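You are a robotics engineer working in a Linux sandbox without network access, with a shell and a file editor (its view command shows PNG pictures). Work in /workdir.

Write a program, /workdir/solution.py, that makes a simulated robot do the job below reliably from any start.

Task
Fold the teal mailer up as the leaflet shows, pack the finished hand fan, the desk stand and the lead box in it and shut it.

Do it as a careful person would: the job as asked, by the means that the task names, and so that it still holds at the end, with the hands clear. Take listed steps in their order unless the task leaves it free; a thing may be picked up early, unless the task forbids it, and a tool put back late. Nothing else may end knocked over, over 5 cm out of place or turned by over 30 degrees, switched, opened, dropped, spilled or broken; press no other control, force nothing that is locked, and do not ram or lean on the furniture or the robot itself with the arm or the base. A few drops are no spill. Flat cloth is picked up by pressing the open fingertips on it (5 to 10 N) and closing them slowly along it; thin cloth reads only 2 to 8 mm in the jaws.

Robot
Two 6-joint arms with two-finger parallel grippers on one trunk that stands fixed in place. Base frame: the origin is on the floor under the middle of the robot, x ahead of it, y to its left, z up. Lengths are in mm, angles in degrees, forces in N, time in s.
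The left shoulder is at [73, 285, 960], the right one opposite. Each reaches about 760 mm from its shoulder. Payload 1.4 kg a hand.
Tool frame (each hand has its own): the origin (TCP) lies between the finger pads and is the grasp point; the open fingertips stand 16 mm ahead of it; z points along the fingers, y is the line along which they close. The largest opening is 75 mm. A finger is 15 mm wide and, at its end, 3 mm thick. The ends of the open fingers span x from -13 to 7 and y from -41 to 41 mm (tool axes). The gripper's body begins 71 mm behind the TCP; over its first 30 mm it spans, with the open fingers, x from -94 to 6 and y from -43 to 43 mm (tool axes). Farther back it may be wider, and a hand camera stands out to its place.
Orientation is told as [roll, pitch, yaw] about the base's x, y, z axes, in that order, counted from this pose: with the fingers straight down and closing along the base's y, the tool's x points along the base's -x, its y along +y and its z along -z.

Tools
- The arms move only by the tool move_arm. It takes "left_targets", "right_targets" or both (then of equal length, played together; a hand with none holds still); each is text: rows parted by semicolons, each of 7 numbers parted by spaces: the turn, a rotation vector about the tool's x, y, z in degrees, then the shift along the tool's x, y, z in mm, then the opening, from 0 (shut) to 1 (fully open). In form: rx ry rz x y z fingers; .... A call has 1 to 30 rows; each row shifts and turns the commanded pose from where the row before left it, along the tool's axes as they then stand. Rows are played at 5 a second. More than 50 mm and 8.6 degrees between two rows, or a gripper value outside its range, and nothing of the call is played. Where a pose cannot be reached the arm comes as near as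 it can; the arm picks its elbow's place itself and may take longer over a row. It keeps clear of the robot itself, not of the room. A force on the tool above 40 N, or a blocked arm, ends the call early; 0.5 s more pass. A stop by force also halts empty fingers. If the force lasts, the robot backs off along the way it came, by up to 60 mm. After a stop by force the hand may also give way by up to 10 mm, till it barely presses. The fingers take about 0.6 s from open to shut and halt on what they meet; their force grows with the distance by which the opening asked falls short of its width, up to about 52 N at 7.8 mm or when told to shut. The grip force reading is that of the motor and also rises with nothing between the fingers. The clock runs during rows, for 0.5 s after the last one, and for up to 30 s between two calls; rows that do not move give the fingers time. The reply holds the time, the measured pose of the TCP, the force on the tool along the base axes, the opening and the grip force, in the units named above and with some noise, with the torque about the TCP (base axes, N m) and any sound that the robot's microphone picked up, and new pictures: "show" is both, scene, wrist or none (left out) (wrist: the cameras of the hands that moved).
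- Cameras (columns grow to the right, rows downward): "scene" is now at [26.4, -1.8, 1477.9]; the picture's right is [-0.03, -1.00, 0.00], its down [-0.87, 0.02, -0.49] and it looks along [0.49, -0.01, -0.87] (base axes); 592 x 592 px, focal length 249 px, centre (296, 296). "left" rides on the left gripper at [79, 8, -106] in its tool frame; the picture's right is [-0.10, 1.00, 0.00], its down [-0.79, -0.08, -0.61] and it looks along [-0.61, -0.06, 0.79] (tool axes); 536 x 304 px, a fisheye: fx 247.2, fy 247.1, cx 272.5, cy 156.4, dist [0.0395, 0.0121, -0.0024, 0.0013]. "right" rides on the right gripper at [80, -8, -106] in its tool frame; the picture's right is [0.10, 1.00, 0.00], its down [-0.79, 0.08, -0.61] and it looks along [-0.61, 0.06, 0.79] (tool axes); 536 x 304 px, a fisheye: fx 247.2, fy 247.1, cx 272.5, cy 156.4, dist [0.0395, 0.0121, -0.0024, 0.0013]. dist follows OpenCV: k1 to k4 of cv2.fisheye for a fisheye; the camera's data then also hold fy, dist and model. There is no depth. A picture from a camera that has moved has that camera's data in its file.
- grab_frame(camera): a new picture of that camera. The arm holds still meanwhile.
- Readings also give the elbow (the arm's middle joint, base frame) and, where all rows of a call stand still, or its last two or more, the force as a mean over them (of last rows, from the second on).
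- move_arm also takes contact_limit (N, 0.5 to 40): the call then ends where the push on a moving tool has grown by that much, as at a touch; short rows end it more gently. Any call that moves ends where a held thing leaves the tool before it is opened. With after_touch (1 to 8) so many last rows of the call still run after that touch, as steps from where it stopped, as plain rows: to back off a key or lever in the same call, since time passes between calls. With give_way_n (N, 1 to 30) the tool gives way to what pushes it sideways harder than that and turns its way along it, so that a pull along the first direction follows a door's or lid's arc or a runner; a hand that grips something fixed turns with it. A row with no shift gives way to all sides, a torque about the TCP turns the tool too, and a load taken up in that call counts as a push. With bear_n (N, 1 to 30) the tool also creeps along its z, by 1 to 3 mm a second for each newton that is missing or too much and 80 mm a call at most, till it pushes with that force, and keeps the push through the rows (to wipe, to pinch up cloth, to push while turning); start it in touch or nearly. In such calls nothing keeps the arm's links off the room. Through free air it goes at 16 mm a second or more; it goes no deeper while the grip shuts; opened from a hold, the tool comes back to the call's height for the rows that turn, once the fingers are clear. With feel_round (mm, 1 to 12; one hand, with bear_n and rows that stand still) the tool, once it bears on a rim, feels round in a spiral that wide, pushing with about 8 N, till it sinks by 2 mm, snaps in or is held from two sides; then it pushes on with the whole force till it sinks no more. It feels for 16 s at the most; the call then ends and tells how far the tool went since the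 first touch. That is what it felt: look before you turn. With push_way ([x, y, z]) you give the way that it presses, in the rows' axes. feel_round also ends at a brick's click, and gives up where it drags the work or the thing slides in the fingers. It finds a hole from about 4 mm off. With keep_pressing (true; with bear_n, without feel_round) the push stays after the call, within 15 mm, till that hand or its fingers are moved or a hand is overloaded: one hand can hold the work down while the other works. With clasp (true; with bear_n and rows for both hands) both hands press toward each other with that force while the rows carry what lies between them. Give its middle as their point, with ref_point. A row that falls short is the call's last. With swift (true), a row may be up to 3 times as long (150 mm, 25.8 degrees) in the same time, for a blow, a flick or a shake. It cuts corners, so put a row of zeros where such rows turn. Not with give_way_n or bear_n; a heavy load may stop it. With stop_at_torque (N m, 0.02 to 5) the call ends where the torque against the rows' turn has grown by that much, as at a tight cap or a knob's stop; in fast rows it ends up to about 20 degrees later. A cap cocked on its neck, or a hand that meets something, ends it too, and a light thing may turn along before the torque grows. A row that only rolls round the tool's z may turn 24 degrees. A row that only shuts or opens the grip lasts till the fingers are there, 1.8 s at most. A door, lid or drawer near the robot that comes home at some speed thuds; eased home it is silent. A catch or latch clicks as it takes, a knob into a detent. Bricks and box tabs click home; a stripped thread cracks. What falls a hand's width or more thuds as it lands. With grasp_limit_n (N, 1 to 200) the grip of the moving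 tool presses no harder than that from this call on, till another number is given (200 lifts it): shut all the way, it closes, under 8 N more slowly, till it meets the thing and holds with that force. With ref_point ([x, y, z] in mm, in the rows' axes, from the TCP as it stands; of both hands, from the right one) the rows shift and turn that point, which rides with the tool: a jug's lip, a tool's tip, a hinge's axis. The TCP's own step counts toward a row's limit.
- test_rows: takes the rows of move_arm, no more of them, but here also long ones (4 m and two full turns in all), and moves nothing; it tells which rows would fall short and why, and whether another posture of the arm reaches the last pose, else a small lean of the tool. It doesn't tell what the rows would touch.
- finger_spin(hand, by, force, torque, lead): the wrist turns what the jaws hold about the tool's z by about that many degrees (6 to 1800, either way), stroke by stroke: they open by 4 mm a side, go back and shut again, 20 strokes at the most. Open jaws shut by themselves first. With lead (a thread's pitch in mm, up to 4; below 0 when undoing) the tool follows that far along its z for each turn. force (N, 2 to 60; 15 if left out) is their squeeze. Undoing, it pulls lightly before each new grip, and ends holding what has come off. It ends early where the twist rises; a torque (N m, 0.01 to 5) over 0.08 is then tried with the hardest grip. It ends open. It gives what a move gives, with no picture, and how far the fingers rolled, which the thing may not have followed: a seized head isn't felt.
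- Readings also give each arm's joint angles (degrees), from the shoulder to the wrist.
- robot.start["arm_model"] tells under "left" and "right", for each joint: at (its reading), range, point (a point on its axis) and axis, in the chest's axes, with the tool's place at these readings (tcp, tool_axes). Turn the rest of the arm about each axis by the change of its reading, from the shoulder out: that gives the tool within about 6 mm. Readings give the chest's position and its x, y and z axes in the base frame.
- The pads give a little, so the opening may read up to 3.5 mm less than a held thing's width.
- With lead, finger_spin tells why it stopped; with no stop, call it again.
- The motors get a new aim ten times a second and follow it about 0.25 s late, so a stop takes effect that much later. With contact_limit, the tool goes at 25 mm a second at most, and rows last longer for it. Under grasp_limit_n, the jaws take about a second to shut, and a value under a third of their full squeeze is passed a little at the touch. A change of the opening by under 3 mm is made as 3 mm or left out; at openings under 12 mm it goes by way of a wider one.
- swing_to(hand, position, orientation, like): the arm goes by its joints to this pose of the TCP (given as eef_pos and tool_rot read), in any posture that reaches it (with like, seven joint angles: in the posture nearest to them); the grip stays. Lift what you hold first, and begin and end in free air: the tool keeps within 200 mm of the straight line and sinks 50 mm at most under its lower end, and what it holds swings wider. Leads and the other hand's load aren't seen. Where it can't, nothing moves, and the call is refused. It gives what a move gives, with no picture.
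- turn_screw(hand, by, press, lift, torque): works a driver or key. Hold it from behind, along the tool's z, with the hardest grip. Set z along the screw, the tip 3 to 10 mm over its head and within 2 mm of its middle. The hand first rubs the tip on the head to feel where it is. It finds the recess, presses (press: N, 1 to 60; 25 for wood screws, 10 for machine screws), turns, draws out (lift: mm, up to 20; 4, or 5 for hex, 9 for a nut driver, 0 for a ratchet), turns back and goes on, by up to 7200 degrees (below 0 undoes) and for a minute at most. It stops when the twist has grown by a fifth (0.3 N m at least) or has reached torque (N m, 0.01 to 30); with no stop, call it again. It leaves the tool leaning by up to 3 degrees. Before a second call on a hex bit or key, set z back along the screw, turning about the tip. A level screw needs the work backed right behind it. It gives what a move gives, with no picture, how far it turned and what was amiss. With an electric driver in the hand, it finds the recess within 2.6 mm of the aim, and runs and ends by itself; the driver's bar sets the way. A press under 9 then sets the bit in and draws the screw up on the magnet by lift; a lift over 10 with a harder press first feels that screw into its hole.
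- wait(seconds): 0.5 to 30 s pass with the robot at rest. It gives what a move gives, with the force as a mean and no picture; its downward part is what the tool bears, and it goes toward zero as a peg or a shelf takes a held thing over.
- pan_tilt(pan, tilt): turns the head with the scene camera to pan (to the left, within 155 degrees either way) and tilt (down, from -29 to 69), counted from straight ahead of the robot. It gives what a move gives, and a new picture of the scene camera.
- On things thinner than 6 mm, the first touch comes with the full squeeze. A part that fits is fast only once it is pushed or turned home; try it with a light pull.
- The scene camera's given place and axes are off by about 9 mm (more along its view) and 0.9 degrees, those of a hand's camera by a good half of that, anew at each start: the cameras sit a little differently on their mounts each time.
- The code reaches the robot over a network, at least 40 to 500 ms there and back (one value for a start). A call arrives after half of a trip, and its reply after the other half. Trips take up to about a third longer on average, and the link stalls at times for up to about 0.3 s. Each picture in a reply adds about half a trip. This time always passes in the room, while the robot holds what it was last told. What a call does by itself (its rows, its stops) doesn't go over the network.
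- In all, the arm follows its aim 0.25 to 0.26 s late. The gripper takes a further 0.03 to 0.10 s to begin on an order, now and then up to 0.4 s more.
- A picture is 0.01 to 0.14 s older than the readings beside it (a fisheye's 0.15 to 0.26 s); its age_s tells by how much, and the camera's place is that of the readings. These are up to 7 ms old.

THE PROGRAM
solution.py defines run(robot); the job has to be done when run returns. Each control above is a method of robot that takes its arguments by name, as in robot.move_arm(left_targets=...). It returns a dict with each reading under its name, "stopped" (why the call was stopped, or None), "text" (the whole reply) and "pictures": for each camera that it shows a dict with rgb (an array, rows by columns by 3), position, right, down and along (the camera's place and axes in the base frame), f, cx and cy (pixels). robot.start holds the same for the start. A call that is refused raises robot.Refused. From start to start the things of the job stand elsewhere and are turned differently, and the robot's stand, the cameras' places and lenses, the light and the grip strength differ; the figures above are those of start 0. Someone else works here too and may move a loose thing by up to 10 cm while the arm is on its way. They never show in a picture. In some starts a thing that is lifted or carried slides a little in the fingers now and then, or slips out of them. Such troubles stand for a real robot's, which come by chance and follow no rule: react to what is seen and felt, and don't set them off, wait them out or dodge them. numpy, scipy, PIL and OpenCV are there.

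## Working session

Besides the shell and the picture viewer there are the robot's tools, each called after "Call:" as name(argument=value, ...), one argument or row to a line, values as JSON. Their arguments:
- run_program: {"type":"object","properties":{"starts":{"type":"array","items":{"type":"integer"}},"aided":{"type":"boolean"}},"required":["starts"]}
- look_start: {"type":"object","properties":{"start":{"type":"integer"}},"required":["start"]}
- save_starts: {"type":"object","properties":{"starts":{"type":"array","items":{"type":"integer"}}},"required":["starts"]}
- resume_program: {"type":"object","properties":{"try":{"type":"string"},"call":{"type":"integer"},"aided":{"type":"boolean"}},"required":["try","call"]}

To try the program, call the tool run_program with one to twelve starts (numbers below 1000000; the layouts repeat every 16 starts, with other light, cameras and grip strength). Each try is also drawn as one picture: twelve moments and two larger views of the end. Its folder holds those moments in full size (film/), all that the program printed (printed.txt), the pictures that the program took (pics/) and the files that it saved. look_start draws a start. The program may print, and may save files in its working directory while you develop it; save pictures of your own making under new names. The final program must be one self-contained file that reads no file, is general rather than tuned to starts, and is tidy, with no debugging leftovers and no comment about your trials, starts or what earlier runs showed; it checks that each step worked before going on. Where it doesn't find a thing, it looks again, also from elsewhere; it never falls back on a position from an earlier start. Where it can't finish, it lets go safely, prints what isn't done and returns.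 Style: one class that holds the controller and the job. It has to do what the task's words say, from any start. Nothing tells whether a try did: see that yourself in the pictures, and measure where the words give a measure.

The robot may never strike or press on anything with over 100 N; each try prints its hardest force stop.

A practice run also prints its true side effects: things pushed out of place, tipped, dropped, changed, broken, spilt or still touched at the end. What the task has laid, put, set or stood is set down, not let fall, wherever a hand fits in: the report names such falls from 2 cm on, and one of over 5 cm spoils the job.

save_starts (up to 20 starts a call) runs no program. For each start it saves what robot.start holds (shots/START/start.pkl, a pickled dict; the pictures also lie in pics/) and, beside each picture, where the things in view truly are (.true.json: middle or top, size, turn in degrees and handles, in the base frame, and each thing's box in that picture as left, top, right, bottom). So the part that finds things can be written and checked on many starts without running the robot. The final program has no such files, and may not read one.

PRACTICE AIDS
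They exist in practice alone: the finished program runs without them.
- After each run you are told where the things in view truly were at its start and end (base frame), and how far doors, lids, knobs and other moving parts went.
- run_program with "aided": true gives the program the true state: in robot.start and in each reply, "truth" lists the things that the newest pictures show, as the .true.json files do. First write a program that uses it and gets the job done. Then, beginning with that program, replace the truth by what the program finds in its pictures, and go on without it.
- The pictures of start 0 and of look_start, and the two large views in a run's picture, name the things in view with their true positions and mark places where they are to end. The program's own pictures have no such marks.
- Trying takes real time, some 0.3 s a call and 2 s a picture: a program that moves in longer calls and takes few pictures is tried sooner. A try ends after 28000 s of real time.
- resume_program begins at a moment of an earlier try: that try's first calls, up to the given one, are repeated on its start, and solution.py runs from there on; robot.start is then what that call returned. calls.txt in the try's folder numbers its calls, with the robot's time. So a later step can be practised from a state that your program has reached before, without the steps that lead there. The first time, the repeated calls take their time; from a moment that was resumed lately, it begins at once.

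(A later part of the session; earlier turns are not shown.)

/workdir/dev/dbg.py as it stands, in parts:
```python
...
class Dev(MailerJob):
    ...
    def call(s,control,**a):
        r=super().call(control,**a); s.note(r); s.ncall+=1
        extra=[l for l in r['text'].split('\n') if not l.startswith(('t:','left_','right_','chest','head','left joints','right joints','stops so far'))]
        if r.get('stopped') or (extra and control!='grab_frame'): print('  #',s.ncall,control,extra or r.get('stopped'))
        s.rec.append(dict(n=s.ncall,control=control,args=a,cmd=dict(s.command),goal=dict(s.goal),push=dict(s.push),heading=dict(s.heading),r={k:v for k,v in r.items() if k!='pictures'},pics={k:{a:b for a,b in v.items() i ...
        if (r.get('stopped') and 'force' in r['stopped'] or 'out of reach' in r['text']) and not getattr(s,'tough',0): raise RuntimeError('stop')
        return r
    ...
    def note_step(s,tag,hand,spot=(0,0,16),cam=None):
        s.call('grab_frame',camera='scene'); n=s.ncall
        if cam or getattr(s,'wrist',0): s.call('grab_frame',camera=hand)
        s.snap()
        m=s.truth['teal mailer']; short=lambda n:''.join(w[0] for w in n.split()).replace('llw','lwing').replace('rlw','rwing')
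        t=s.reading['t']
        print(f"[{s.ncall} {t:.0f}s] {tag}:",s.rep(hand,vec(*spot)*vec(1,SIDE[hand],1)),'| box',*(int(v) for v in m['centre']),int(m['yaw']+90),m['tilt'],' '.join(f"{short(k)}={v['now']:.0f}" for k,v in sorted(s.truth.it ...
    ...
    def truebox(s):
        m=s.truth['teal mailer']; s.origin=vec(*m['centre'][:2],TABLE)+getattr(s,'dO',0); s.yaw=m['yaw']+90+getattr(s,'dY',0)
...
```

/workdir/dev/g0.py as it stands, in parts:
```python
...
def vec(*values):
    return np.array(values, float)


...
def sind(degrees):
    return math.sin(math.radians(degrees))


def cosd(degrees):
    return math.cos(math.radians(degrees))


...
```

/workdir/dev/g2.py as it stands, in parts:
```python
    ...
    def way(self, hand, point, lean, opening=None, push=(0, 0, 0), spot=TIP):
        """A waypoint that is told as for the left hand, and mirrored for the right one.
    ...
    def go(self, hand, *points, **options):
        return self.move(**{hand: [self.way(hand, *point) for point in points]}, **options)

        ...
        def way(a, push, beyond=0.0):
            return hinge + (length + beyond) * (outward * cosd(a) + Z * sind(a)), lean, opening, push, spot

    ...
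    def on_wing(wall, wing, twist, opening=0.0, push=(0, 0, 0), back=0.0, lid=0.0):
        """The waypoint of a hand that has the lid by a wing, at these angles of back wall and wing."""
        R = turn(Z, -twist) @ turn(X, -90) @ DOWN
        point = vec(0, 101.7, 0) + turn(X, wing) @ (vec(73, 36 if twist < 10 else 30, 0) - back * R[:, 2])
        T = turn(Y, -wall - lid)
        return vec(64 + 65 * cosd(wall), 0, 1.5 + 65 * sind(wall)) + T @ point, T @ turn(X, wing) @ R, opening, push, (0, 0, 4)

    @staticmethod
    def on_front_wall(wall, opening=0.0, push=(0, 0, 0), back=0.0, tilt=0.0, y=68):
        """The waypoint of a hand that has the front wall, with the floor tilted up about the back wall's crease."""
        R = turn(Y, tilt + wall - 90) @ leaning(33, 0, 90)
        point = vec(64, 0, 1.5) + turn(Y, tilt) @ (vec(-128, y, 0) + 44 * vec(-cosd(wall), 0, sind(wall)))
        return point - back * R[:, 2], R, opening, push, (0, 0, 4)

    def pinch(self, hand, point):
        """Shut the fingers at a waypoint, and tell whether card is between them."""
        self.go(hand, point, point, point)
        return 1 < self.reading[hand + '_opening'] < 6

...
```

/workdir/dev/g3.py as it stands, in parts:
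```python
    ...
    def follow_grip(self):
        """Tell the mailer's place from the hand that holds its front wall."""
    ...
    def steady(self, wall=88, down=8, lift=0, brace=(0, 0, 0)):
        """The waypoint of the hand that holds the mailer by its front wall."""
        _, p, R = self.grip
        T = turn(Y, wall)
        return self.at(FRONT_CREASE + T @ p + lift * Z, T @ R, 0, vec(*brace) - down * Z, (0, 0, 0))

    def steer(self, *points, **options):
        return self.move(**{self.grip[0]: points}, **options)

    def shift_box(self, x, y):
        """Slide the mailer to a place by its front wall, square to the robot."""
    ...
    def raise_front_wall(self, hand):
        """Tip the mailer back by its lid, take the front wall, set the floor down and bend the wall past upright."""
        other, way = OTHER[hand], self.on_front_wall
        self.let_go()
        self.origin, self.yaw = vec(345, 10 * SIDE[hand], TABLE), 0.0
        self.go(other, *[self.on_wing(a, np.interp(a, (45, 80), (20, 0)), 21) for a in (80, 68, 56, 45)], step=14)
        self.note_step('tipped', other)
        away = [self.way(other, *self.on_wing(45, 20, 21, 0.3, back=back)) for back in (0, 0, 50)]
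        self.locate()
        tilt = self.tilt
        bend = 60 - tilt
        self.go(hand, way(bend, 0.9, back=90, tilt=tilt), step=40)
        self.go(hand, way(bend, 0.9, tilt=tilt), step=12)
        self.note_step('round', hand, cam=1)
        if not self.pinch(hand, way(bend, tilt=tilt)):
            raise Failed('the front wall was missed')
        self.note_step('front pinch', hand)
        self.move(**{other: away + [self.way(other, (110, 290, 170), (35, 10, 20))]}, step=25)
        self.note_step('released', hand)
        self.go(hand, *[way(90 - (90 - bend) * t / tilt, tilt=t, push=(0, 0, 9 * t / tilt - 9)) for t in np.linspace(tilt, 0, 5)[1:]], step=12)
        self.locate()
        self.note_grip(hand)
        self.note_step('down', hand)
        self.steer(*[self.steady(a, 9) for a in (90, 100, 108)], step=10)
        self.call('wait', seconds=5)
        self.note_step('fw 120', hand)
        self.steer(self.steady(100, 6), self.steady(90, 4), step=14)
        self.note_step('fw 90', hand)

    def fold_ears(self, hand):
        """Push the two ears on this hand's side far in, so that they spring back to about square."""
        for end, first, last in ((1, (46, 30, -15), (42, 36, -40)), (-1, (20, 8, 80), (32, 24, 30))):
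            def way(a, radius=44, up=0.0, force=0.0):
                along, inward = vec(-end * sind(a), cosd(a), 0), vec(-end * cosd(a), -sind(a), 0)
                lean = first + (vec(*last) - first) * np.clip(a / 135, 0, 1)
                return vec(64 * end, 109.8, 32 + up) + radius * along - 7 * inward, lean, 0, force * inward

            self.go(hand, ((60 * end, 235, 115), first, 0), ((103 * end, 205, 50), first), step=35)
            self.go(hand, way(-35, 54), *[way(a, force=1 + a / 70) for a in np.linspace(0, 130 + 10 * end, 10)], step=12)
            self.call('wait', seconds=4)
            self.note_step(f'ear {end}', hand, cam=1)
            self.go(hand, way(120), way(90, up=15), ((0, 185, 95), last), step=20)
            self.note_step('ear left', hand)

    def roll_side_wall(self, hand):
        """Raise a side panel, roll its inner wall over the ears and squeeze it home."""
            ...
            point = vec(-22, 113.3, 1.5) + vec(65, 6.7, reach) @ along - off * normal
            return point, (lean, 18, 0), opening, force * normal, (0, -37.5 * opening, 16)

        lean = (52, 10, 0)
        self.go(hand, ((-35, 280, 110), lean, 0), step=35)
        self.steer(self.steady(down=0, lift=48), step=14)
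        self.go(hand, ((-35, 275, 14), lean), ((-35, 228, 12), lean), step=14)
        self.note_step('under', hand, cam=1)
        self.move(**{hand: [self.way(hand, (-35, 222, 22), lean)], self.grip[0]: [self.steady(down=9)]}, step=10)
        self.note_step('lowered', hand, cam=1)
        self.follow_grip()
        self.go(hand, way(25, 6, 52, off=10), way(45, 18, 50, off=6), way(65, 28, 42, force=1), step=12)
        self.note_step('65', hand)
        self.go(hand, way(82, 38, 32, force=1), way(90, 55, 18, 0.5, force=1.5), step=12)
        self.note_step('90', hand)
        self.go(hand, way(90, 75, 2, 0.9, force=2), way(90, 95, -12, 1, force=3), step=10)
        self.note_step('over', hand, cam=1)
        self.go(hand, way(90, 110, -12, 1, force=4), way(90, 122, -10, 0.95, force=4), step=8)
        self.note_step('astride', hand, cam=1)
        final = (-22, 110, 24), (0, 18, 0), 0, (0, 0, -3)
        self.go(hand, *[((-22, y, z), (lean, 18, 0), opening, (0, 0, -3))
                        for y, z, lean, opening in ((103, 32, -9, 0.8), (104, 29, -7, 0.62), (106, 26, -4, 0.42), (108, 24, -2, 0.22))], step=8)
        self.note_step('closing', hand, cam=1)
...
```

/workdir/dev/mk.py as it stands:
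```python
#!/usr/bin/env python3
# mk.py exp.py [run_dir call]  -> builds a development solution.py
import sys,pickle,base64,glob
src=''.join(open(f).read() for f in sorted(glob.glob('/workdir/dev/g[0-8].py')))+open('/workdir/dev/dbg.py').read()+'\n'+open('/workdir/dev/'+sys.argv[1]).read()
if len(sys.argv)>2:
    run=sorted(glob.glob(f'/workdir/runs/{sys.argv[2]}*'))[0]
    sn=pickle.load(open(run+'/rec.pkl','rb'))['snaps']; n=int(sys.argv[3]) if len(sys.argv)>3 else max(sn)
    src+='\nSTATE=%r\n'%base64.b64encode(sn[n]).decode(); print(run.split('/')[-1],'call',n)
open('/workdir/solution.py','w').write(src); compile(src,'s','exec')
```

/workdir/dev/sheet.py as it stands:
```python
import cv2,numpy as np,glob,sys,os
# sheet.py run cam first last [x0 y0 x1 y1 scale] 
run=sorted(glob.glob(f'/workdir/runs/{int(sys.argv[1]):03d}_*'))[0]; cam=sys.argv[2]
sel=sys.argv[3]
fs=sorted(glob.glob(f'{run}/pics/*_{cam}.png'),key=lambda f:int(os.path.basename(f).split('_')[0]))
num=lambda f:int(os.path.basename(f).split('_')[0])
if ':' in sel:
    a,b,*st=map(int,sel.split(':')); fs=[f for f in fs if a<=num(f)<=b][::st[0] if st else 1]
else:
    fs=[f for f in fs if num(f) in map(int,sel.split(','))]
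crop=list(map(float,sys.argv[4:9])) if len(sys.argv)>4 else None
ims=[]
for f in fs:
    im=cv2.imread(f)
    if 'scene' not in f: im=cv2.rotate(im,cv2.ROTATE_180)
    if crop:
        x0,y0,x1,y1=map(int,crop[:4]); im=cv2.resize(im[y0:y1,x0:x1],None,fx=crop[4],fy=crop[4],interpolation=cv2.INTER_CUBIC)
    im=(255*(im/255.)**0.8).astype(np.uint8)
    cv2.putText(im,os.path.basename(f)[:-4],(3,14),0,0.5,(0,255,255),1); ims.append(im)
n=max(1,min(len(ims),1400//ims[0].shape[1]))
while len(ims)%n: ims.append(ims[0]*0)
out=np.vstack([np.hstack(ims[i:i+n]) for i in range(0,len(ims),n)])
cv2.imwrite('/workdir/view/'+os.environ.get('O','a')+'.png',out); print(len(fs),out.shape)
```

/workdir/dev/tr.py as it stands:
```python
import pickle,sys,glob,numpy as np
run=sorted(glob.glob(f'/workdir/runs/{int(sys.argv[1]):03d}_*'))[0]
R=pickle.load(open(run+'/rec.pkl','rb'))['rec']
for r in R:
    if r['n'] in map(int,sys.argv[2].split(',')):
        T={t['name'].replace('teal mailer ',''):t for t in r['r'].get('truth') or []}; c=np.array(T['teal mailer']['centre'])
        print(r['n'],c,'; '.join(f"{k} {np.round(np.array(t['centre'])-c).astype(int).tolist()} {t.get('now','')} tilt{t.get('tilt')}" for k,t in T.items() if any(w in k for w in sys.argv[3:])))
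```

Call:
resume_program(
  try="042_start0",
  call=74,
  aided=true,
)

```text
start 0: the program ran to its end; ended at 167 s after 28 calls; force stops 0; side effects: fan box left dust is still touched; picture: runs/047_start0/film.png
truly, at the start (base frame, mm): teal mailer middle [402.0, -107.0, 741.0], turned -88.0 degrees; finished hand fan middle [641.0, 224.0, 762.0], turned 95.0 degrees; teal mailer inside top [406.0, -107.0, 743.0], turned -88.0 degrees; desk stand middle [478.0, -407.0, 753.0], turned -51.0 degrees; lead box middle [575.0, -397.0, 751.0], turned 175.0 degrees; teal mailer left front ear middle [303.0, 29.0, 741.0], turned to -0.0 degrees (shut 90.0, open 0.0); teal mailer front wall middle [306.0, -109.0, 741.0], turned to 0.0 degrees (shut 90.0, open 0.0); teal mailer left outer wall middle [398.0, 39.0, 741.0], turned to 0.0 degrees (shut 90.0, open 0.0); teal mailer left wall top middle [397.0, 75.0, 741.0], turned to 0.0 degrees (shut 90.0, open 0.0); teal mailer left inner wall middle [396.0, 110.0, 741.0], turned to 0.0 degrees (shut 90.0, open 0.0); teal mailer left back ear middle [493.0, 35.0, 741.0], turned to 0.0 degrees (shut 90.0, open 0.0); folded orange t-shirt middle [510.0, -624.0, 769.0], turned -89.0 degrees; teal mailer right front ear middle [311.0, -248.0, 741.0], turned to -0.0 degrees (shut 90.0, open 0.0); folded orange t-shirt middle [516.0, -632.0, 749.0], turned -91.0 degrees; teal mailer back wall middle [499.0, -104.0, 741.0], turned to -0.0 degrees (shut 90.0, open 0.0); teal mailer right outer wall middle [406.0, -253.0, 741.0], turned to 0.0 degrees (shut 90.0, open 0.0)
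truly, at the end (base frame, mm): teal mailer middle [357.0, -27.0, 762.0], turned -86.0 degrees; finished hand fan middle [641.0, 224.0, 762.0], turned 95.0 degrees; teal mailer inside top [361.0, -26.0, 762.0], turned -86.0 degrees; desk stand middle [478.0, -407.0, 753.0], turned -51.0 degrees; lead box middle [575.0, -397.0, 751.0], turned 175.0 degrees; teal mailer left lid wing middle [493.0, 107.0, 843.0], turned to 16.9 degrees (shut 90.0, open 0.0); teal mailer front wall middle [265.0, -33.0, 791.0], turned to 0.0 degrees (shut 90.0, open 0.0); teal mailer right front ear middle [275.0, -171.0, 790.0], turned to 1.3 degrees (shut 90.0, open 0.0); teal mailer left back ear middle [434.0, 117.0, 765.0], turned to -8.1 degrees (shut 90.0, open 0.0); teal mailer right outer wall middle [366.0, -172.0, 761.0], turned to 0.7 degrees (shut 90.0, open 0.0); teal mailer lid middle [505.0, -18.0, 836.0], turned to -1.7 degrees (shut 90.0, open 0.0); teal mailer right wall top middle [369.0, -208.0, 762.0], turned to 1.2 degrees (shut 90.0, open 0.0); teal mailer tuck flap middle [569.0, -15.0, 902.0], turned to 0.2 degrees (shut 90.0, open 0.0); teal mailer left outer wall middle [348.0, 119.0, 764.0], turned to 0.1 degrees (shut 90.0, open 0.0); teal mailer left wall top middle [346.0, 155.0, 764.0], turned to 0.5 degrees (shut 90.0, open 0.0); teal mailer back wall middle [440.0, -22.0, 767.0], turned to 64.7 degrees (shut 90.0, open 0.0)
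truly, parts that move: teal mailer left front ear turns from 90 (shut) to 0 (open) degrees: -0 at the start, -0 to -0 on the way, 0 at the end; teal mailer front wall turns from 90 (shut) to 0 (open) degrees: 0 at the start, 0 to 0 on the way, 0 at the end; teal mailer left outer wall turns from 90 (shut) to 0 (open) degrees: 0 at the start, -0.4 to 0.2 on the way, 0.1 at the end; teal mailer left wall top turns from 90 (shut) to 0 (open) degrees: 0 at the start, 0 to 0.5 on the way, 0.5 at the end; teal mailer left inner wall turns from 90 (shut) to 0 (open) degrees: 0 at the start, 0 to 0 on the way, -0 at the end; teal mailer left back ear turns from 90 (shut) to 0 (open) degrees: 0 at the start, -27.2 to 0.1 on the way, -8.1 at the end; teal mailer right front ear turns from 90 (shut) to 0 (open) degrees: -0 at the start, -0 to 4.9 on the way, 1.3 at the end; teal mailer back wall turns from 90 (shut) to 0 (open) degrees: -0 at the start, -0.1 to 69.7 on the way, 64.7 at the end
```

```bash
cd /workdir; cat runs/047_start0/log.txt
```

```text
[77 124s] bw 60: l [126.1 124.4 135.7] e=[2.9 2.2 4.3] r=4.1 F=[ 1.9  1.3 -0.3] o=2.1 | box 375 -10 749 4 3 bw=42 lwing=31 l=14 rfe=2 row=2
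[81 130s] regrip: l [170.4 119.4  96.9] e=[13.1  9.7  4.6] r=2.6 F=[-1.5  3.2  1.8] o=2.1 | box 388 -9 744 0 1 bw=29 lwing=33 l=13
[83 133s] bw 79: l [ 94.8 126.6 135.2] e=[6.7 6.2 2.2] r=1.8 F=[4.9 3.1 1.4] o=2.1 | box 383 -8 745 2 2 lwing=6 l=11
[85 136s] bw 110: l [ 20.9 131.1 124.6] e=[ 1.1 10.7 -3.1] r=2.2 F=[2.  9.5 6.6] o=2.2 | box 383 -8 742 2 0 lwing=-4 l=4
[87 139s] bw 135: l [-33.9 130.7  90.4] e=[-5.6 10.4 -7.8] r=2.7 F=[-4.  12.  12.9] o=2.2 | box 383 -11 741 2 0 lbe=-2 lwing=-9 rbe=-3
[89 141s] bw 160: l [-52.8 129.4  64.2] e=[3.7 9.4 5.8] r=3.4 F=[-5.  13.3 13.1] o=2.3 | box 385 -13 741 2 0 lbe=-15 lwing=-10 rbe=-15
[91 148s] held: l [-55.  128.7  61.6] e=[1.6 8.6 3.2] r=3.3 F=[-5.  12.2 11.4] o=2.2 | box 385 -13 741 2 0 lbe=-27 lwing=-11 rbe=-27
[93 152s] back: l [ 70.2 125.1 134.1] e=[ 5.3  4.6 -1.1] r=1.7 F=[-2.   0.4  0.9] o=2.1 | box 388 -14 743 2 1 lbe=-12 lwing=-3 l=3 rbe=-12
[96 157s] tipped: l [158.6 117.3 107.2] e=[ 4.6 -2.   6.6] r=2.6 F=[-2.5  0.1 -0.2] o=2.1 | box 355 -27 770 3 24 lbe=-9 lwing=16 rbe=-4
[101 165s] round: r [-87.1 -69.1  70.9] e=[-18.1  -7.6 -14.1] r=5.0 F=[-3.7 -3.6  0.3] o=67.2 | box 360 -25 759 3 15 bw=64 lbe=-6 lwing=18 l=-2
EXC Failed('the front wall was missed') ['run:837', 'exp:844', 'raise_front_wall:720']
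== MARK end call 102 t 167.3
```

```bash
cd /workdir; python3 - <<'E'
s=open('dev/g3.py').read()
s=s.replace("for a in (80, 68, 56, 45)]","for a in (78, 64, 50, 38)]").replace("self.on_wing(45, 20, 21, 0.3","self.on_wing(38, 25, 21, 0.3").replace("np.interp(a, (45, 80), (20, 0)), 21)","np.interp(a, (38, 80), (25, 0)), 21)")
s=s.replace("""        bend = 60 - tilt
        self.go(hand, way(bend, 0.9, back=90, tilt=tilt), step=40)
        self.go(hand, way(bend, 0.9, tilt=tilt), step=12)
""","""        bend = 56 - tilt
        self.go(hand, way(bend, 0.9, back=80, tilt=tilt, flat=0.8 * bend), step=40)
        self.go(hand, way(bend, 0.9, tilt=tilt, flat=0.8 * bend), step=12)
""").replace("self.pinch(hand, way(bend, tilt=tilt))","self.pinch(hand, way(bend, tilt=tilt, flat=0.4 * bend))")
open('dev/g3.py','w').write(s)
s=open('dev/g2.py').read()
s=s.replace("tilt=0.0, y=68):","tilt=0.0, flat=0.0):").replace("(vec(-128, y, 0) + 44 * vec(-cosd(wall), 0, sind(wall)))","(vec(-128, 68, 0) + 44 * vec(-cosd(wall - flat), 0, sind(wall - flat)))")
open('dev/g2.py','w').write(s)
E
cat > dev/e16.py <<'E'
def exp(s):
    s.truebox(); s.raise_front_wall('right'); s.shift_box(375,-40); s.note_step('shifted','right'); s.fold_ears('left'); s.roll_side_wall('left')
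E
python3 dev/mk.py e16.py 047_start0 93
```

```text
047_start0 call 93
```

Call:
resume_program(
  try="047_start0",
  call=93,
  aided=true,
)

```text
start 0: the program ran to its end; ended at 253 s after 70 calls; force stops 0; side effects: fan box front is still touched; picture: runs/048_start0/film.png
truly, at the start (base frame, mm): teal mailer middle [402.0, -107.0, 741.0], turned -88.0 degrees; finished hand fan middle [641.0, 224.0, 762.0], turned 95.0 degrees; teal mailer inside top [406.0, -107.0, 743.0], turned -88.0 degrees; desk stand middle [478.0, -407.0, 753.0], turned -51.0 degrees; lead box middle [575.0, -397.0, 751.0], turned 175.0 degrees; teal mailer left front ear middle [303.0, 29.0, 741.0], turned to -0.0 degrees (shut 90.0, open 0.0); teal mailer front wall middle [306.0, -109.0, 741.0], turned to 0.0 degrees (shut 90.0, open 0.0); teal mailer left outer wall middle [398.0, 39.0, 741.0], turned to 0.0 degrees (shut 90.0, open 0.0); teal mailer left wall top middle [397.0, 75.0, 741.0], turned to 0.0 degrees (shut 90.0, open 0.0); teal mailer left inner wall middle [396.0, 110.0, 741.0], turned to 0.0 degrees (shut 90.0, open 0.0); teal mailer left back ear middle [493.0, 35.0, 741.0], turned to 0.0 degrees (shut 90.0, open 0.0); folded orange t-shirt middle [510.0, -624.0, 769.0], turned -89.0 degrees; teal mailer right front ear middle [311.0, -248.0, 741.0], turned to -0.0 degrees (shut 90.0, open 0.0); folded orange t-shirt middle [516.0, -632.0, 749.0], turned -91.0 degrees; teal mailer back wall middle [499.0, -104.0, 741.0], turned to -0.0 degrees (shut 90.0, open 0.0); teal mailer right outer wall middle [406.0, -253.0, 741.0], turned to 0.0 degrees (shut 90.0, open 0.0)
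truly, at the end (base frame, mm): teal mailer middle [362.0, -38.0, 742.0], turned -91.0 degrees; finished hand fan middle [641.0, 224.0, 762.0], turned 95.0 degrees; teal mailer inside top [366.0, -38.0, 743.0], turned -91.0 degrees; desk stand middle [478.0, -407.0, 753.0], turned -51.0 degrees; lead box middle [575.0, -397.0, 751.0], turned 175.0 degrees; teal mailer front wall middle [298.0, -37.0, 774.0], turned to 88.7 degrees (shut 90.0, open 0.0); teal mailer right front ear middle [296.0, -176.0, 773.0], turned to 1.1 degrees (shut 90.0, open 0.0); teal mailer right outer wall middle [360.0, -184.0, 742.0], turned to 0.4 degrees (shut 90.0, open 0.0); teal mailer right wall top middle [360.0, -220.0, 742.0], turned to 1.0 degrees (shut 90.0, open 0.0); teal mailer back wall middle [437.0, -39.0, 772.0], turned to 70.7 degrees (shut 90.0, open 0.0); teal mailer right back ear middle [439.0, -177.0, 770.0], turned to -8.1 degrees (shut 90.0, open 0.0); teal mailer left inner wall middle [365.0, 177.0, 755.0], turned to -1.1 degrees (shut 90.0, open 0.0); teal mailer right inner wall middle [360.0, -255.0, 743.0], turned to -0.0 degrees (shut 90.0, open 0.0); teal mailer left front ear middle [326.0, 83.0, 773.0], turned to 68.4 degrees (shut 90.0, open 0.0); teal mailer left wall top middle [365.0, 144.0, 743.0], turned to 21.7 degrees (shut 90.0, open 0.0); teal mailer lid middle [467.0, -39.0, 862.0], turned to 1.4 degrees (shut 90.0, open 0.0)
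truly, parts that move: teal mailer left front ear turns from 90 (shut) to 0 (open) degrees: -0 at the start, -0 to 121.1 on the way, 68.4 at the end; teal mailer front wall turns from 90 (shut) to 0 (open) degrees: 0 at the start, 0 to 107.9 on the way, 88.7 at the end; teal mailer left outer wall turns from 90 (shut) to 0 (open) degrees: 0 at the start, -0.4 to 10 on the way, 0 at the end; teal mailer left wall top turns from 90 (shut) to 0 (open) degrees: 0 at the start, 0 to 21.7 on the way, 21.7 at the end; teal mailer left inner wall turns from 90 (shut) to 0 (open) degrees: 0 at the start, -1.2 to 6.5 on the way, -1.1 at the end; teal mailer left back ear turns from 90 (shut) to 0 (open) degrees: 0 at the start, -27.2 to 141 on the way, 81.7 at the end; teal mailer right front ear turns from 90 (shut) to 0 (open) degrees: -0 at the start, -0 to 4.9 on the way, 1.1 at the end; teal mailer back wall turns from 90 (shut) to 0 (open) degrees: -0 at the start, -0 to 75.8 on the way, 70.7 at the end
```

```bash
cd /workdir; cat runs/048_start0/log.txt
```

```text
[96 157s] tipped: l [169.1 116.   97.8] e=[ 4.7 -2.7  7.7] r=2.2 F=[-3.3 -0.1 -0.1] o=2.1 | box 356 -26 777 3 32 lbe=-8 lwing=22 rbe=-3
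[101 165s] round: r [-75.5 -59.6  87.6] e=[-1.4  1.9  0.3] r=0.9 F=[-0.8 -1.6  0.3] o=67.0 | box 353 -26 778 3 33 lbe=-8 lwing=22
[103 167s] front pinch: r [-62.2 -53.6 103.7] e=[ 7.1  7.9 10.9] r=2.7 F=[-0.8  0.6 -1.4] o=2.2 | box 353 -24 781 2 36 fw=16 lbe=-7 lwing=23
[105 170s] released: r [-62.  -53.6 104. ] e=[ 7.3  7.9 11.2] r=2.7 F=[0.1 0.4 0. ] o=2.2 | box 353 -24 781 2 37 bw=76 fw=16 lwing=6 rbe=-4
[108 173s] down: r [-64.3 -55.6  34.9] e=[ 7.3  4.1 -0.5] r=1.8 F=[-1.4 -0.7  6.5] o=2.2 | box 353 -29 741 2 0 bw=75 fw=87 lwing=6 rbe=-8
[111 181s] fw 120: r [-50.9 -54.6  34.1] e=[2.1 1.  1.1] r=0.2 F=[-0.9  0.2 10.5] o=2.2 | box 353 -29 741 2 0 bw=75 fw=108 lwing=6 rbe=-8
[113 182s] fw 90: r [-63.2 -53.6  36.1] e=[0.2 2.1 1.2] r=0.8 F=[ 1.7 -1.7  4.7] o=2.2 | box 353 -29 741 3 0 bw=75 fw=90 lwing=6 rbe=-8
[118 186s] shifted: r [-64.3 -53.6  35.5] e=[-0.9  1.5  0.1] r=0.6 F=[ 0.7 -0.8  9.7] o=2.2 | box 361 -32 742 2 0 bw=75 fw=88 lwing=6 rbe=-8
[124 200s] ear 1: l [41.2 75.8 41.9] e=[10.9 -4.8  9.9] r=1.9 F=[-1.3  0.8  2.1] o=0.0 | box 362 -32 741 2 0 bw=69 fw=88 lbe=141 lwing=6
[126 203s] ear left: l [  6.  184.7  98.3] e=[ 6.  -0.3  3.3] r=0.9 F=[ 1.9 -0.8 -0.9] o=0.0 | box 362 -32 741 2 0 bw=69 fw=88 lbe=82 lwing=6
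[131 218s] ear -1: l [-25.4  96.9  31.1] e=[-3.   3.1 -0.9] r=1.2 F=[1.1 5.  4.1] o=0.0 | box 372 -36 741 -1 0 bw=70 fw=86 lbe=82 lfe=120 lwing=6 rbe=-8
[133 220s] ear left: l [  1.5 184.9  96.2] e=[ 1.5 -0.1  1.2] r=0.7 F=[1.7 0.1 0.8] o=0.0 | box 372 -36 741 -1 0 bw=70 fw=86 lbe=82 lfe=68 lwing=6 rbe=-8
[138 227s] under: l [-35.7 230.3  10.9] e=[-0.7  2.3 -1.1] r=0.5 F=[ 1.7  0.9 -1.4] o=0.0 | box 363 -35 766 0 21 bw=70 fw=67 lbe=82 lfe=68 rbe=-8
[141 230s] lowered: l [-32.  224.8  20.1] e=[ 3.   2.8 -1.9] r=1.0 F=[ 0.9  2.7 -1.2] o=0.0 | box 360 -38 741 0 0 bw=71 fw=89 lbe=82 lfe=68 liw=6 low=10 lwt=7 rbe=-8
  grip says [364.7 -40.4 740. ] -1.0
[143 234s] 65: l [-22.2 138.4 115.9] e=[-0.2 -4.4  5.8] r=1.8 F=[-0.3 -0.  -1.9] o=0.0 | box 362 -38 742 -1 0 bw=71 fw=88 lbe=82 lfe=68 lwing=5 lwt=22 rbe=-8
[145 236s] 90: l [-22.8  87.9  96.3] e=[-1.7 -6.7  2.5] r=1.9 F=[-2.2  0.9 -0.1] o=38.0 | box 362 -38 741 -1 0 bw=71 fw=88 lbe=82 lfe=68 lwing=5 rbe=-8
[148 238s] over: l [-24.7  98.2  72.8] e=[-1.5 -3.7 -5.1] r=1.6 F=[-1.8  1.6  0.7] o=75.0 | box 362 -38 742 -1 0 bw=71 fw=88 lbe=82 lfe=68 lwing=5 lwt=22 rbe=-8
[151 240s] astride: l [-30.3 118.   48.6] e=[-7.3 13.5 -7. ] r=3.2 F=[ 1.4 -1.3 -0.2] o=71.0 | box 362 -38 742 -1 0 bw=71 fw=88 lbe=82 lfe=68 lwing=5 lwt=22 rbe=-8
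[154 243s] closing: l [-27.9 111.7  19.1] e=[-5.9  3.7 -4.9] r=1.9 F=[ 1.2 -1.8 -1. ] o=16.6 | box 362 -38 742 -1 0 bw=71 fw=89 lbe=82 lfe=87 lwing=5 lwt=22 rbe=-8
[157 245s] squeezed: l [-26.9 112.9  19. ] e=[-4.9  2.9 -5. ] r=1.4 F=[ 2.  -0.7  0. ] o=2.1 | box 362 -38 742 -1 0 bw=71 fw=89 lbe=82 lfe=90 lwt=22 rbe=-8
[161 249s] opened: l [-24.  110.6  21.6] e=[-2.   0.6 -2.4] r=0.6 F=[ 0.9 -0.4 -0.4] o=37.1 | box 362 -38 742 -1 0 bw=71 fw=89 lbe=82 lfe=74 lwt=22 rbe=-8
[163 252s] left: l [-34.4 262.8 151.5] e=[5.6 2.8 1.5] r=2.4 F=[-2.5  0.8 -0.9] o=37.1 | box 362 -38 741 -1 0 bw=71 fw=89 lfe=68 lwt=22 rbe=-8
== MARK end call 163 t 252.3
```

```bash
cd /workdir; grep -h "bw=" runs/033_start0/log.txt | cut -c1-12,75-200 | head; python3 - <<'E'
s=open('dev/g3.py').read()
s=s.replace("*[way(a, force=1 + a / 70) for a in np.linspace(0, 130 + 10 * end, 10)]","*[way(a, force=1 + a / 60) for a in np.linspace(0, 146 + 7 * end, 10)]")
s=s.replace("self.grip[0]: [self.steady(down=9)]}, step=10)","self.grip[0]: [self.steady(70, down=7)]}, step=10)")
s=s.replace("        self.follow_grip()\n        self.go(hand, way(25","        self.go(hand, way(25")
s=s.replace("""        self.go(hand, way(82, 38, 32, force=1), way(90, 55, 18, 0.5, force=1.5), step=12)
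""","""        self.go(hand, way(82, 38, 32, force=1), step=12)
        self.steer(self.steady(down=9), step=12)
        self.follow_grip()
        self.go(hand, way(90, 55, 18, 0.5, force=1.5), step=12)
""")
open('dev/g3.py','w').write(s)
E
cat > dev/e17.py <<'E'
def exp(s):
    h='left'; w=s.on_wing
    s.steer(s.steady(70)); s.follow_grip()
    s.go(h,((60,260,170),(45,10,20),0.7),w(72,6,21,0.7,back=55),step=35); s.go(h,w(72,6,21,0.7),step=14)
    s.pinch(h,w(72,6,21)); s.note_step('wing',h)
    for top in (100,116):
        s.go(h,*[w(a,-4,21,push=2*vec(-sind(a),0,cosd(a))) for a in np.linspace(80,top,4)],step=12); s.call('wait',seconds=4); s.note_step(f'top {top}',h)
        s.go(h,w(top,-4,21,0.8),w(top,-4,21,0.8),w(92,-4,21,0.8),w(84,-4,21,0.8),step=12); s.note_step('free',h)
        s.call('wait',seconds=8); s.note_step('later',h)
        if top<110: s.pinch(h,w(80,0,21))
    s.go(h,w(84,-4,21,0.8,back=60),((20,270,150),(45,10,20),0),step=25); s.note_step('away',h)
    s.roll_side_wall('left')
E
python3 dev/mk.py e17.py 048_start0 133
```

```text
[121 189s] e-0.3 -0.3 -2. ] o=74.8 | box 399 5 741 0 0 bw=73
[124 193s] l -0.2  2.7] o=74.8 | box 399 5 741 0 0 bw=73
[130 204s] e -0.2 -2.2] o=30.2 | box 402 6 741 -2 0 bw=73
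[132 206s] f0.4  0.5] o=30.2 | box 402 6 741 -2 0 bw=73
[134 208s] f6  0.8  0.1] o=30.2 | box 402 6 741 -2 0 bw=73 lwing=16
[136 210s] f3  0.4  0.6] o=30.2 | box 403 6 741 -2 0 bw=73 lwing=16
[138 216s] p  0.3  0.7] o=30.2 | box 403 7 741 -2 0 bw=73 lwing=16
[142 223s] f2.3 -1.1  0.4] o=30.2 | box 402 6 741 -2 0 bw=73
048_start0 call 133
```

Call:
resume_program(
  try="048_start0",
  call=133,
  aided=true,
)

```text
start 0: the program ran to its end; ended at 306 s after 54 calls; force stops 0; side effects: fan box front is still touched; picture: runs/049_start0/film.png
truly, at the start (base frame, mm): teal mailer middle [402.0, -107.0, 741.0], turned -88.0 degrees; finished hand fan middle [641.0, 224.0, 762.0], turned 95.0 degrees; teal mailer inside top [406.0, -107.0, 743.0], turned -88.0 degrees; desk stand middle [478.0, -407.0, 753.0], turned -51.0 degrees; lead box middle [575.0, -397.0, 751.0], turned 175.0 degrees; teal mailer left front ear middle [303.0, 29.0, 741.0], turned to -0.0 degrees (shut 90.0, open 0.0); teal mailer front wall middle [306.0, -109.0, 741.0], turned to 0.0 degrees (shut 90.0, open 0.0); teal mailer left outer wall middle [398.0, 39.0, 741.0], turned to 0.0 degrees (shut 90.0, open 0.0); teal mailer left wall top middle [397.0, 75.0, 741.0], turned to 0.0 degrees (shut 90.0, open 0.0); teal mailer left inner wall middle [396.0, 110.0, 741.0], turned to 0.0 degrees (shut 90.0, open 0.0); teal mailer left back ear middle [493.0, 35.0, 741.0], turned to 0.0 degrees (shut 90.0, open 0.0); folded orange t-shirt middle [510.0, -624.0, 769.0], turned -89.0 degrees; teal mailer right front ear middle [311.0, -248.0, 741.0], turned to -0.0 degrees (shut 90.0, open 0.0); folded orange t-shirt middle [516.0, -632.0, 749.0], turned -91.0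 degrees; teal mailer back wall middle [499.0, -104.0, 741.0], turned to -0.0 degrees (shut 90.0, open 0.0); teal mailer right outer wall middle [406.0, -253.0, 741.0], turned to 0.0 degrees (shut 90.0, open 0.0)
truly, at the end (base frame, mm): teal mailer middle [373.0, -32.0, 741.0], turned -90.0 degrees; finished hand fan middle [641.0, 224.0, 762.0], turned 95.0 degrees; teal mailer inside top [377.0, -32.0, 743.0], turned -90.0 degrees; desk stand middle [478.0, -407.0, 753.0], turned -51.0 degrees; lead box middle [575.0, -397.0, 751.0], turned 175.0 degrees; teal mailer front wall middle [307.0, -33.0, 774.0], turned to 86.5 degrees (shut 90.0, open 0.0); teal mailer right front ear middle [308.0, -171.0, 773.0], turned to 1.0 degrees (shut 90.0, open 0.0); teal mailer right outer wall middle [374.0, -178.0, 742.0], turned to 0.3 degrees (shut 90.0, open 0.0); teal mailer right wall top middle [374.0, -214.0, 742.0], turned to 1.0 degrees (shut 90.0, open 0.0); teal mailer back wall middle [441.0, -32.0, 774.0], turned to 82.4 degrees (shut 90.0, open 0.0); teal mailer right back ear middle [446.0, -170.0, 772.0], turned to -8.1 degrees (shut 90.0, open 0.0); teal mailer left wall top middle [371.0, 123.0, 795.0], turned to 34.8 degrees (shut 90.0, open 0.0); teal mailer lid middle [443.0, -32.0, 868.0], turned to 9.9 degrees (shut 90.0, open 0.0); teal mailer right lid wing middle [444.0, -158.0, 869.0], turned to 0.2 degrees (shut 90.0, open 0.0); teal mailer right inner wall middle [374.0, -249.0, 743.0], turned to -0.0 degrees (shut 90.0, open 0.0); teal mailer left inner wall middle [372.0, 94.0, 811.0], turned to 70.5 degrees (shut 90.0, open 0.0)
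truly, parts that move: teal mailer left front ear turns from 90 (shut) to 0 (open) degrees: -0 at the start, -0 to 121.1 on the way, 89.4 at the end; teal mailer front wall turns from 90 (shut) to 0 (open) degrees: 0 at the start, 0 to 107.9 on the way, 86.5 at the end; teal mailer left outer wall turns from 90 (shut) to 0 (open) degrees: 0 at the start, 0 to 90.5 on the way, 88.5 at the end; teal mailer left wall top turns from 90 (shut) to 0 (open) degrees: 0 at the start, 0 to 69.3 on the way, 34.8 at the end; teal mailer left inner wall turns from 90 (shut) to 0 (open) degrees: 0 at the start, 0 to 122.9 on the way, 70.5 at the end; teal mailer left back ear turns from 90 (shut) to 0 (open) degrees: 0 at the start, -11.6 to 141 on the way, 89.3 at the end; teal mailer right front ear turns from 90 (shut) to 0 (open) degrees: -0 at the start, -0 to 1.3 on the way, 1 at the end; teal mailer back wall turns from 90 (shut) to 0 (open) degrees: -0 at the start, -0 to 92.1 on the way, 82.4 at the end
```

```bash
cd /workdir; cat runs/049_start0/log.txt
```

```text
  grip says [369.6 -36.6 740. ] 0.3
[138 228s] wing: l [105.5 118.6 129.9] e=[ 2.  -1.8  0.6] r=0.3 F=[ 0.9 -0.1  0.3] o=2.1 | box 365 -34 742 2 0 bw=72 fw=69 lbe=82 lwing=5 rbe=-8
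[141 236s] top 100: l [ 45.2 120.1 136. ] e=[ 3.2 -0.3  2.6] r=0.2 F=[2.9 1.  0.6] o=2.1 | box 364 -33 743 2 2 bw=92 fw=71 lbe=82 lfe=68 lwing=-4 l=7
[143 238s] free: l [ 85.1 120.6 135.2] e=[5.9 0.2 0.9] r=1.6 F=[-2.5 -1.8 -0.1] o=59.7 | box 364 -33 741 2 0 bw=87 fw=69 lbe=82 l=3 rbe=-8
[145 247s] later: l [ 80.5 121.1 136.2] e=[1.3 0.7 1.8] r=0.3 F=[-2.7 -0.1  0. ] o=59.7 | box 364 -33 741 2 0 bw=87 fw=69 lbe=82 l=3 rbe=-8
[149 256s] top 116: l [ 17.4 119.3 131.4] e=[10.8 -1.1  9.2] r=2.6 F=[3.7 0.3 2.6] o=2.1 | box 362 -32 745 2 3 fw=72 lbe=82 lfe=68 lwing=-4 l=24
[151 259s] free: l [ 84.2 118.9 134.9] e=[ 4.9 -1.5  0.5] r=1.7 F=[-2.1 -1.3 -0.6] o=59.7 | box 362 -32 741 2 0 bw=83 fw=69 lbe=82 lfe=68 lwing=4 l=11
[153 268s] later: l [ 79.1 120.2 135.9] e=[-0.2 -0.3  1.6] r=0.5 F=[-2.2 -1.3 -0.4] o=59.7 | box 362 -32 741 2 0 bw=83 fw=69 lbe=82 lfe=68 lwing=4 l=11
[155 272s] away: l [ 20.7 266.7 152.5] e=[ 0.7 -3.3  2.5] r=1.1 F=[ 2.5  0.4 -0.4] o=0.0 | box 362 -32 741 2 0 bw=79 fw=69 lfe=68 l=10 rbe=-8
[160 278s] under: l [-32.5 231.4  11.4] e=[ 2.5  3.4 -0.6] r=0.2 F=[ 0.8  4.1 -1.8] o=0.0 | box 362 -36 765 1 21 bw=78 fw=67 lbe=82 lfe=68 rbe=-8
[163 281s] lowered: l [-29.5 225.   20.6] e=[ 5.5  3.  -1.4] r=1.2 F=[ 1.8  4.1 -1.1] o=0.0 | box 360 -38 742 0 0 bw=78 fw=71 lbe=82 lfe=68 liw=7 low=10 lwt=8 rbe=-8
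[165 285s] 65: l [-22.8 141.4 112.3] e=[-0.8 -1.4  2.2] r=0.8 F=[-0.1  0.1 -1.9] o=0.0 | box 363 -38 742 0 0 bw=78 fw=70 lbe=84 lfe=81 liw=7 low=70 lwt=8
  grip says [377.7 -36.1 740. ] -1.0
[169 290s] 90: l [-28.5  89.4  96. ] e=[-7.4 -5.2  2.1] r=2.5 F=[-2.7  1.1  1.9] o=38.0 | box 373 -32 741 0 0 fw=86 lbe=93 lfe=90 liw=13 low=90 lwt=41 l=10
[172 292s] over: l [-24.9  91.4  78. ] e=[ -1.7 -10.5   0. ] r=2.6 F=[-2.2  0.7  2.8] o=75.0 | box 373 -32 741 0 0 fw=86 lbe=93 lfe=89 liw=25 low=88 lwt=69 l=10
[175 294s] astride: l [-24.1  99.7  53.1] e=[-1.1 -4.8 -2.5] r=1.0 F=[ 0.6 -3.4  1.3] o=71.1 | box 373 -32 741 0 0 bw=79 fw=86 lbe=89 lfe=89 liw=65 low=87 lwt=58
[178 297s] closing: l [-23.5 107.5  29.7] e=[-1.5 -0.5  5.7] r=1.4 F=[-0.4  0.6  6.1] o=19.8 | box 373 -33 741 0 0 bw=81 fw=86 lbe=90 lfe=90 liw=115 low=90 lwt=51
[181 299s] squeezed: l [-23.9 112.4  28.9] e=[-1.9  2.4  4.9] r=0.8 F=[0.3 0.  5.8] o=8.2 | box 373 -33 741 0 0 bw=82 fw=86 lbe=90 lfe=90 liw=122 low=90 lwt=57
[185 303s] opened: l [-19.2 105.5  29.5] e=[ 2.8 -4.5  5.5] r=1.4 F=[ 0.2 -1.4 -0.7] o=37.2 | box 373 -33 741 0 0 bw=82 fw=86 lbe=89 lfe=89 liw=102 low=88 lwt=50
[187 306s] left: l [-34.3 261.6 151.6] e=[5.7 1.6 1.6] r=2.4 F=[-1.4 -0.   0.2] o=37.2 | box 373 -32 741 0 0 bw=82 fw=86 liw=70 lwt=35 l=10 rbe=-8
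== MARK end call 187 t 306.2
```

```bash
cd /workdir; python3 dev/sheet.py 49 left 205:230 170 90 400 290 1.5; python3 dev/tr.py 49 180,181,184,185 left
```

```text
5 (600, 1380, 3)
180 [373. -33. 741.] left front ear [-37, 110, 33] 89.9 tiltNone; left inner wall [0, 107, 37] 122.7 tiltNone; left outer wall [0, 113, 33] 90.4 tiltNone; left wall top [0, 110, 67] 56.6 tiltNone; left back ear [40, 110, 36] 90.0 tiltNone; left lid wing [71, 127, 128] 0.9 tiltNone
181 [373. -33. 741.] left front ear [-37, 110, 33] 89.9 tiltNone; left inner wall [0, 107, 37] 122.5 tiltNone; left outer wall [0, 113, 33] 90.4 tiltNone; left wall top [0, 110, 67] 56.9 tiltNone; left back ear [40, 110, 35] 90.0 tiltNone; left lid wing [71, 127, 128] 0.9 tiltNone
184 [373. -33. 741.] left front ear [-37, 110, 33] 89.4 tiltNone; left inner wall [0, 94, 42] 101.9 tiltNone; left outer wall [0, 114, 33] 88.5 tiltNone; left wall top [0, 113, 68] 50.2 tiltNone; left back ear [40, 111, 35] 89.3 tiltNone; left lid wing [70, 127, 128] 0.9 tiltNone
185 [373. -33. 741.] left front ear [-37, 110, 33] 89.4 tiltNone; left inner wall [0, 94, 42] 101.9 tiltNone; left outer wall [0, 114, 33] 88.5 tiltNone; left wall top [0, 113, 68] 50.2 tiltNone; left back ear [40, 111, 35] 89.3 tiltNone; left lid wing [70, 127, 128] 0.9 tiltNone
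```

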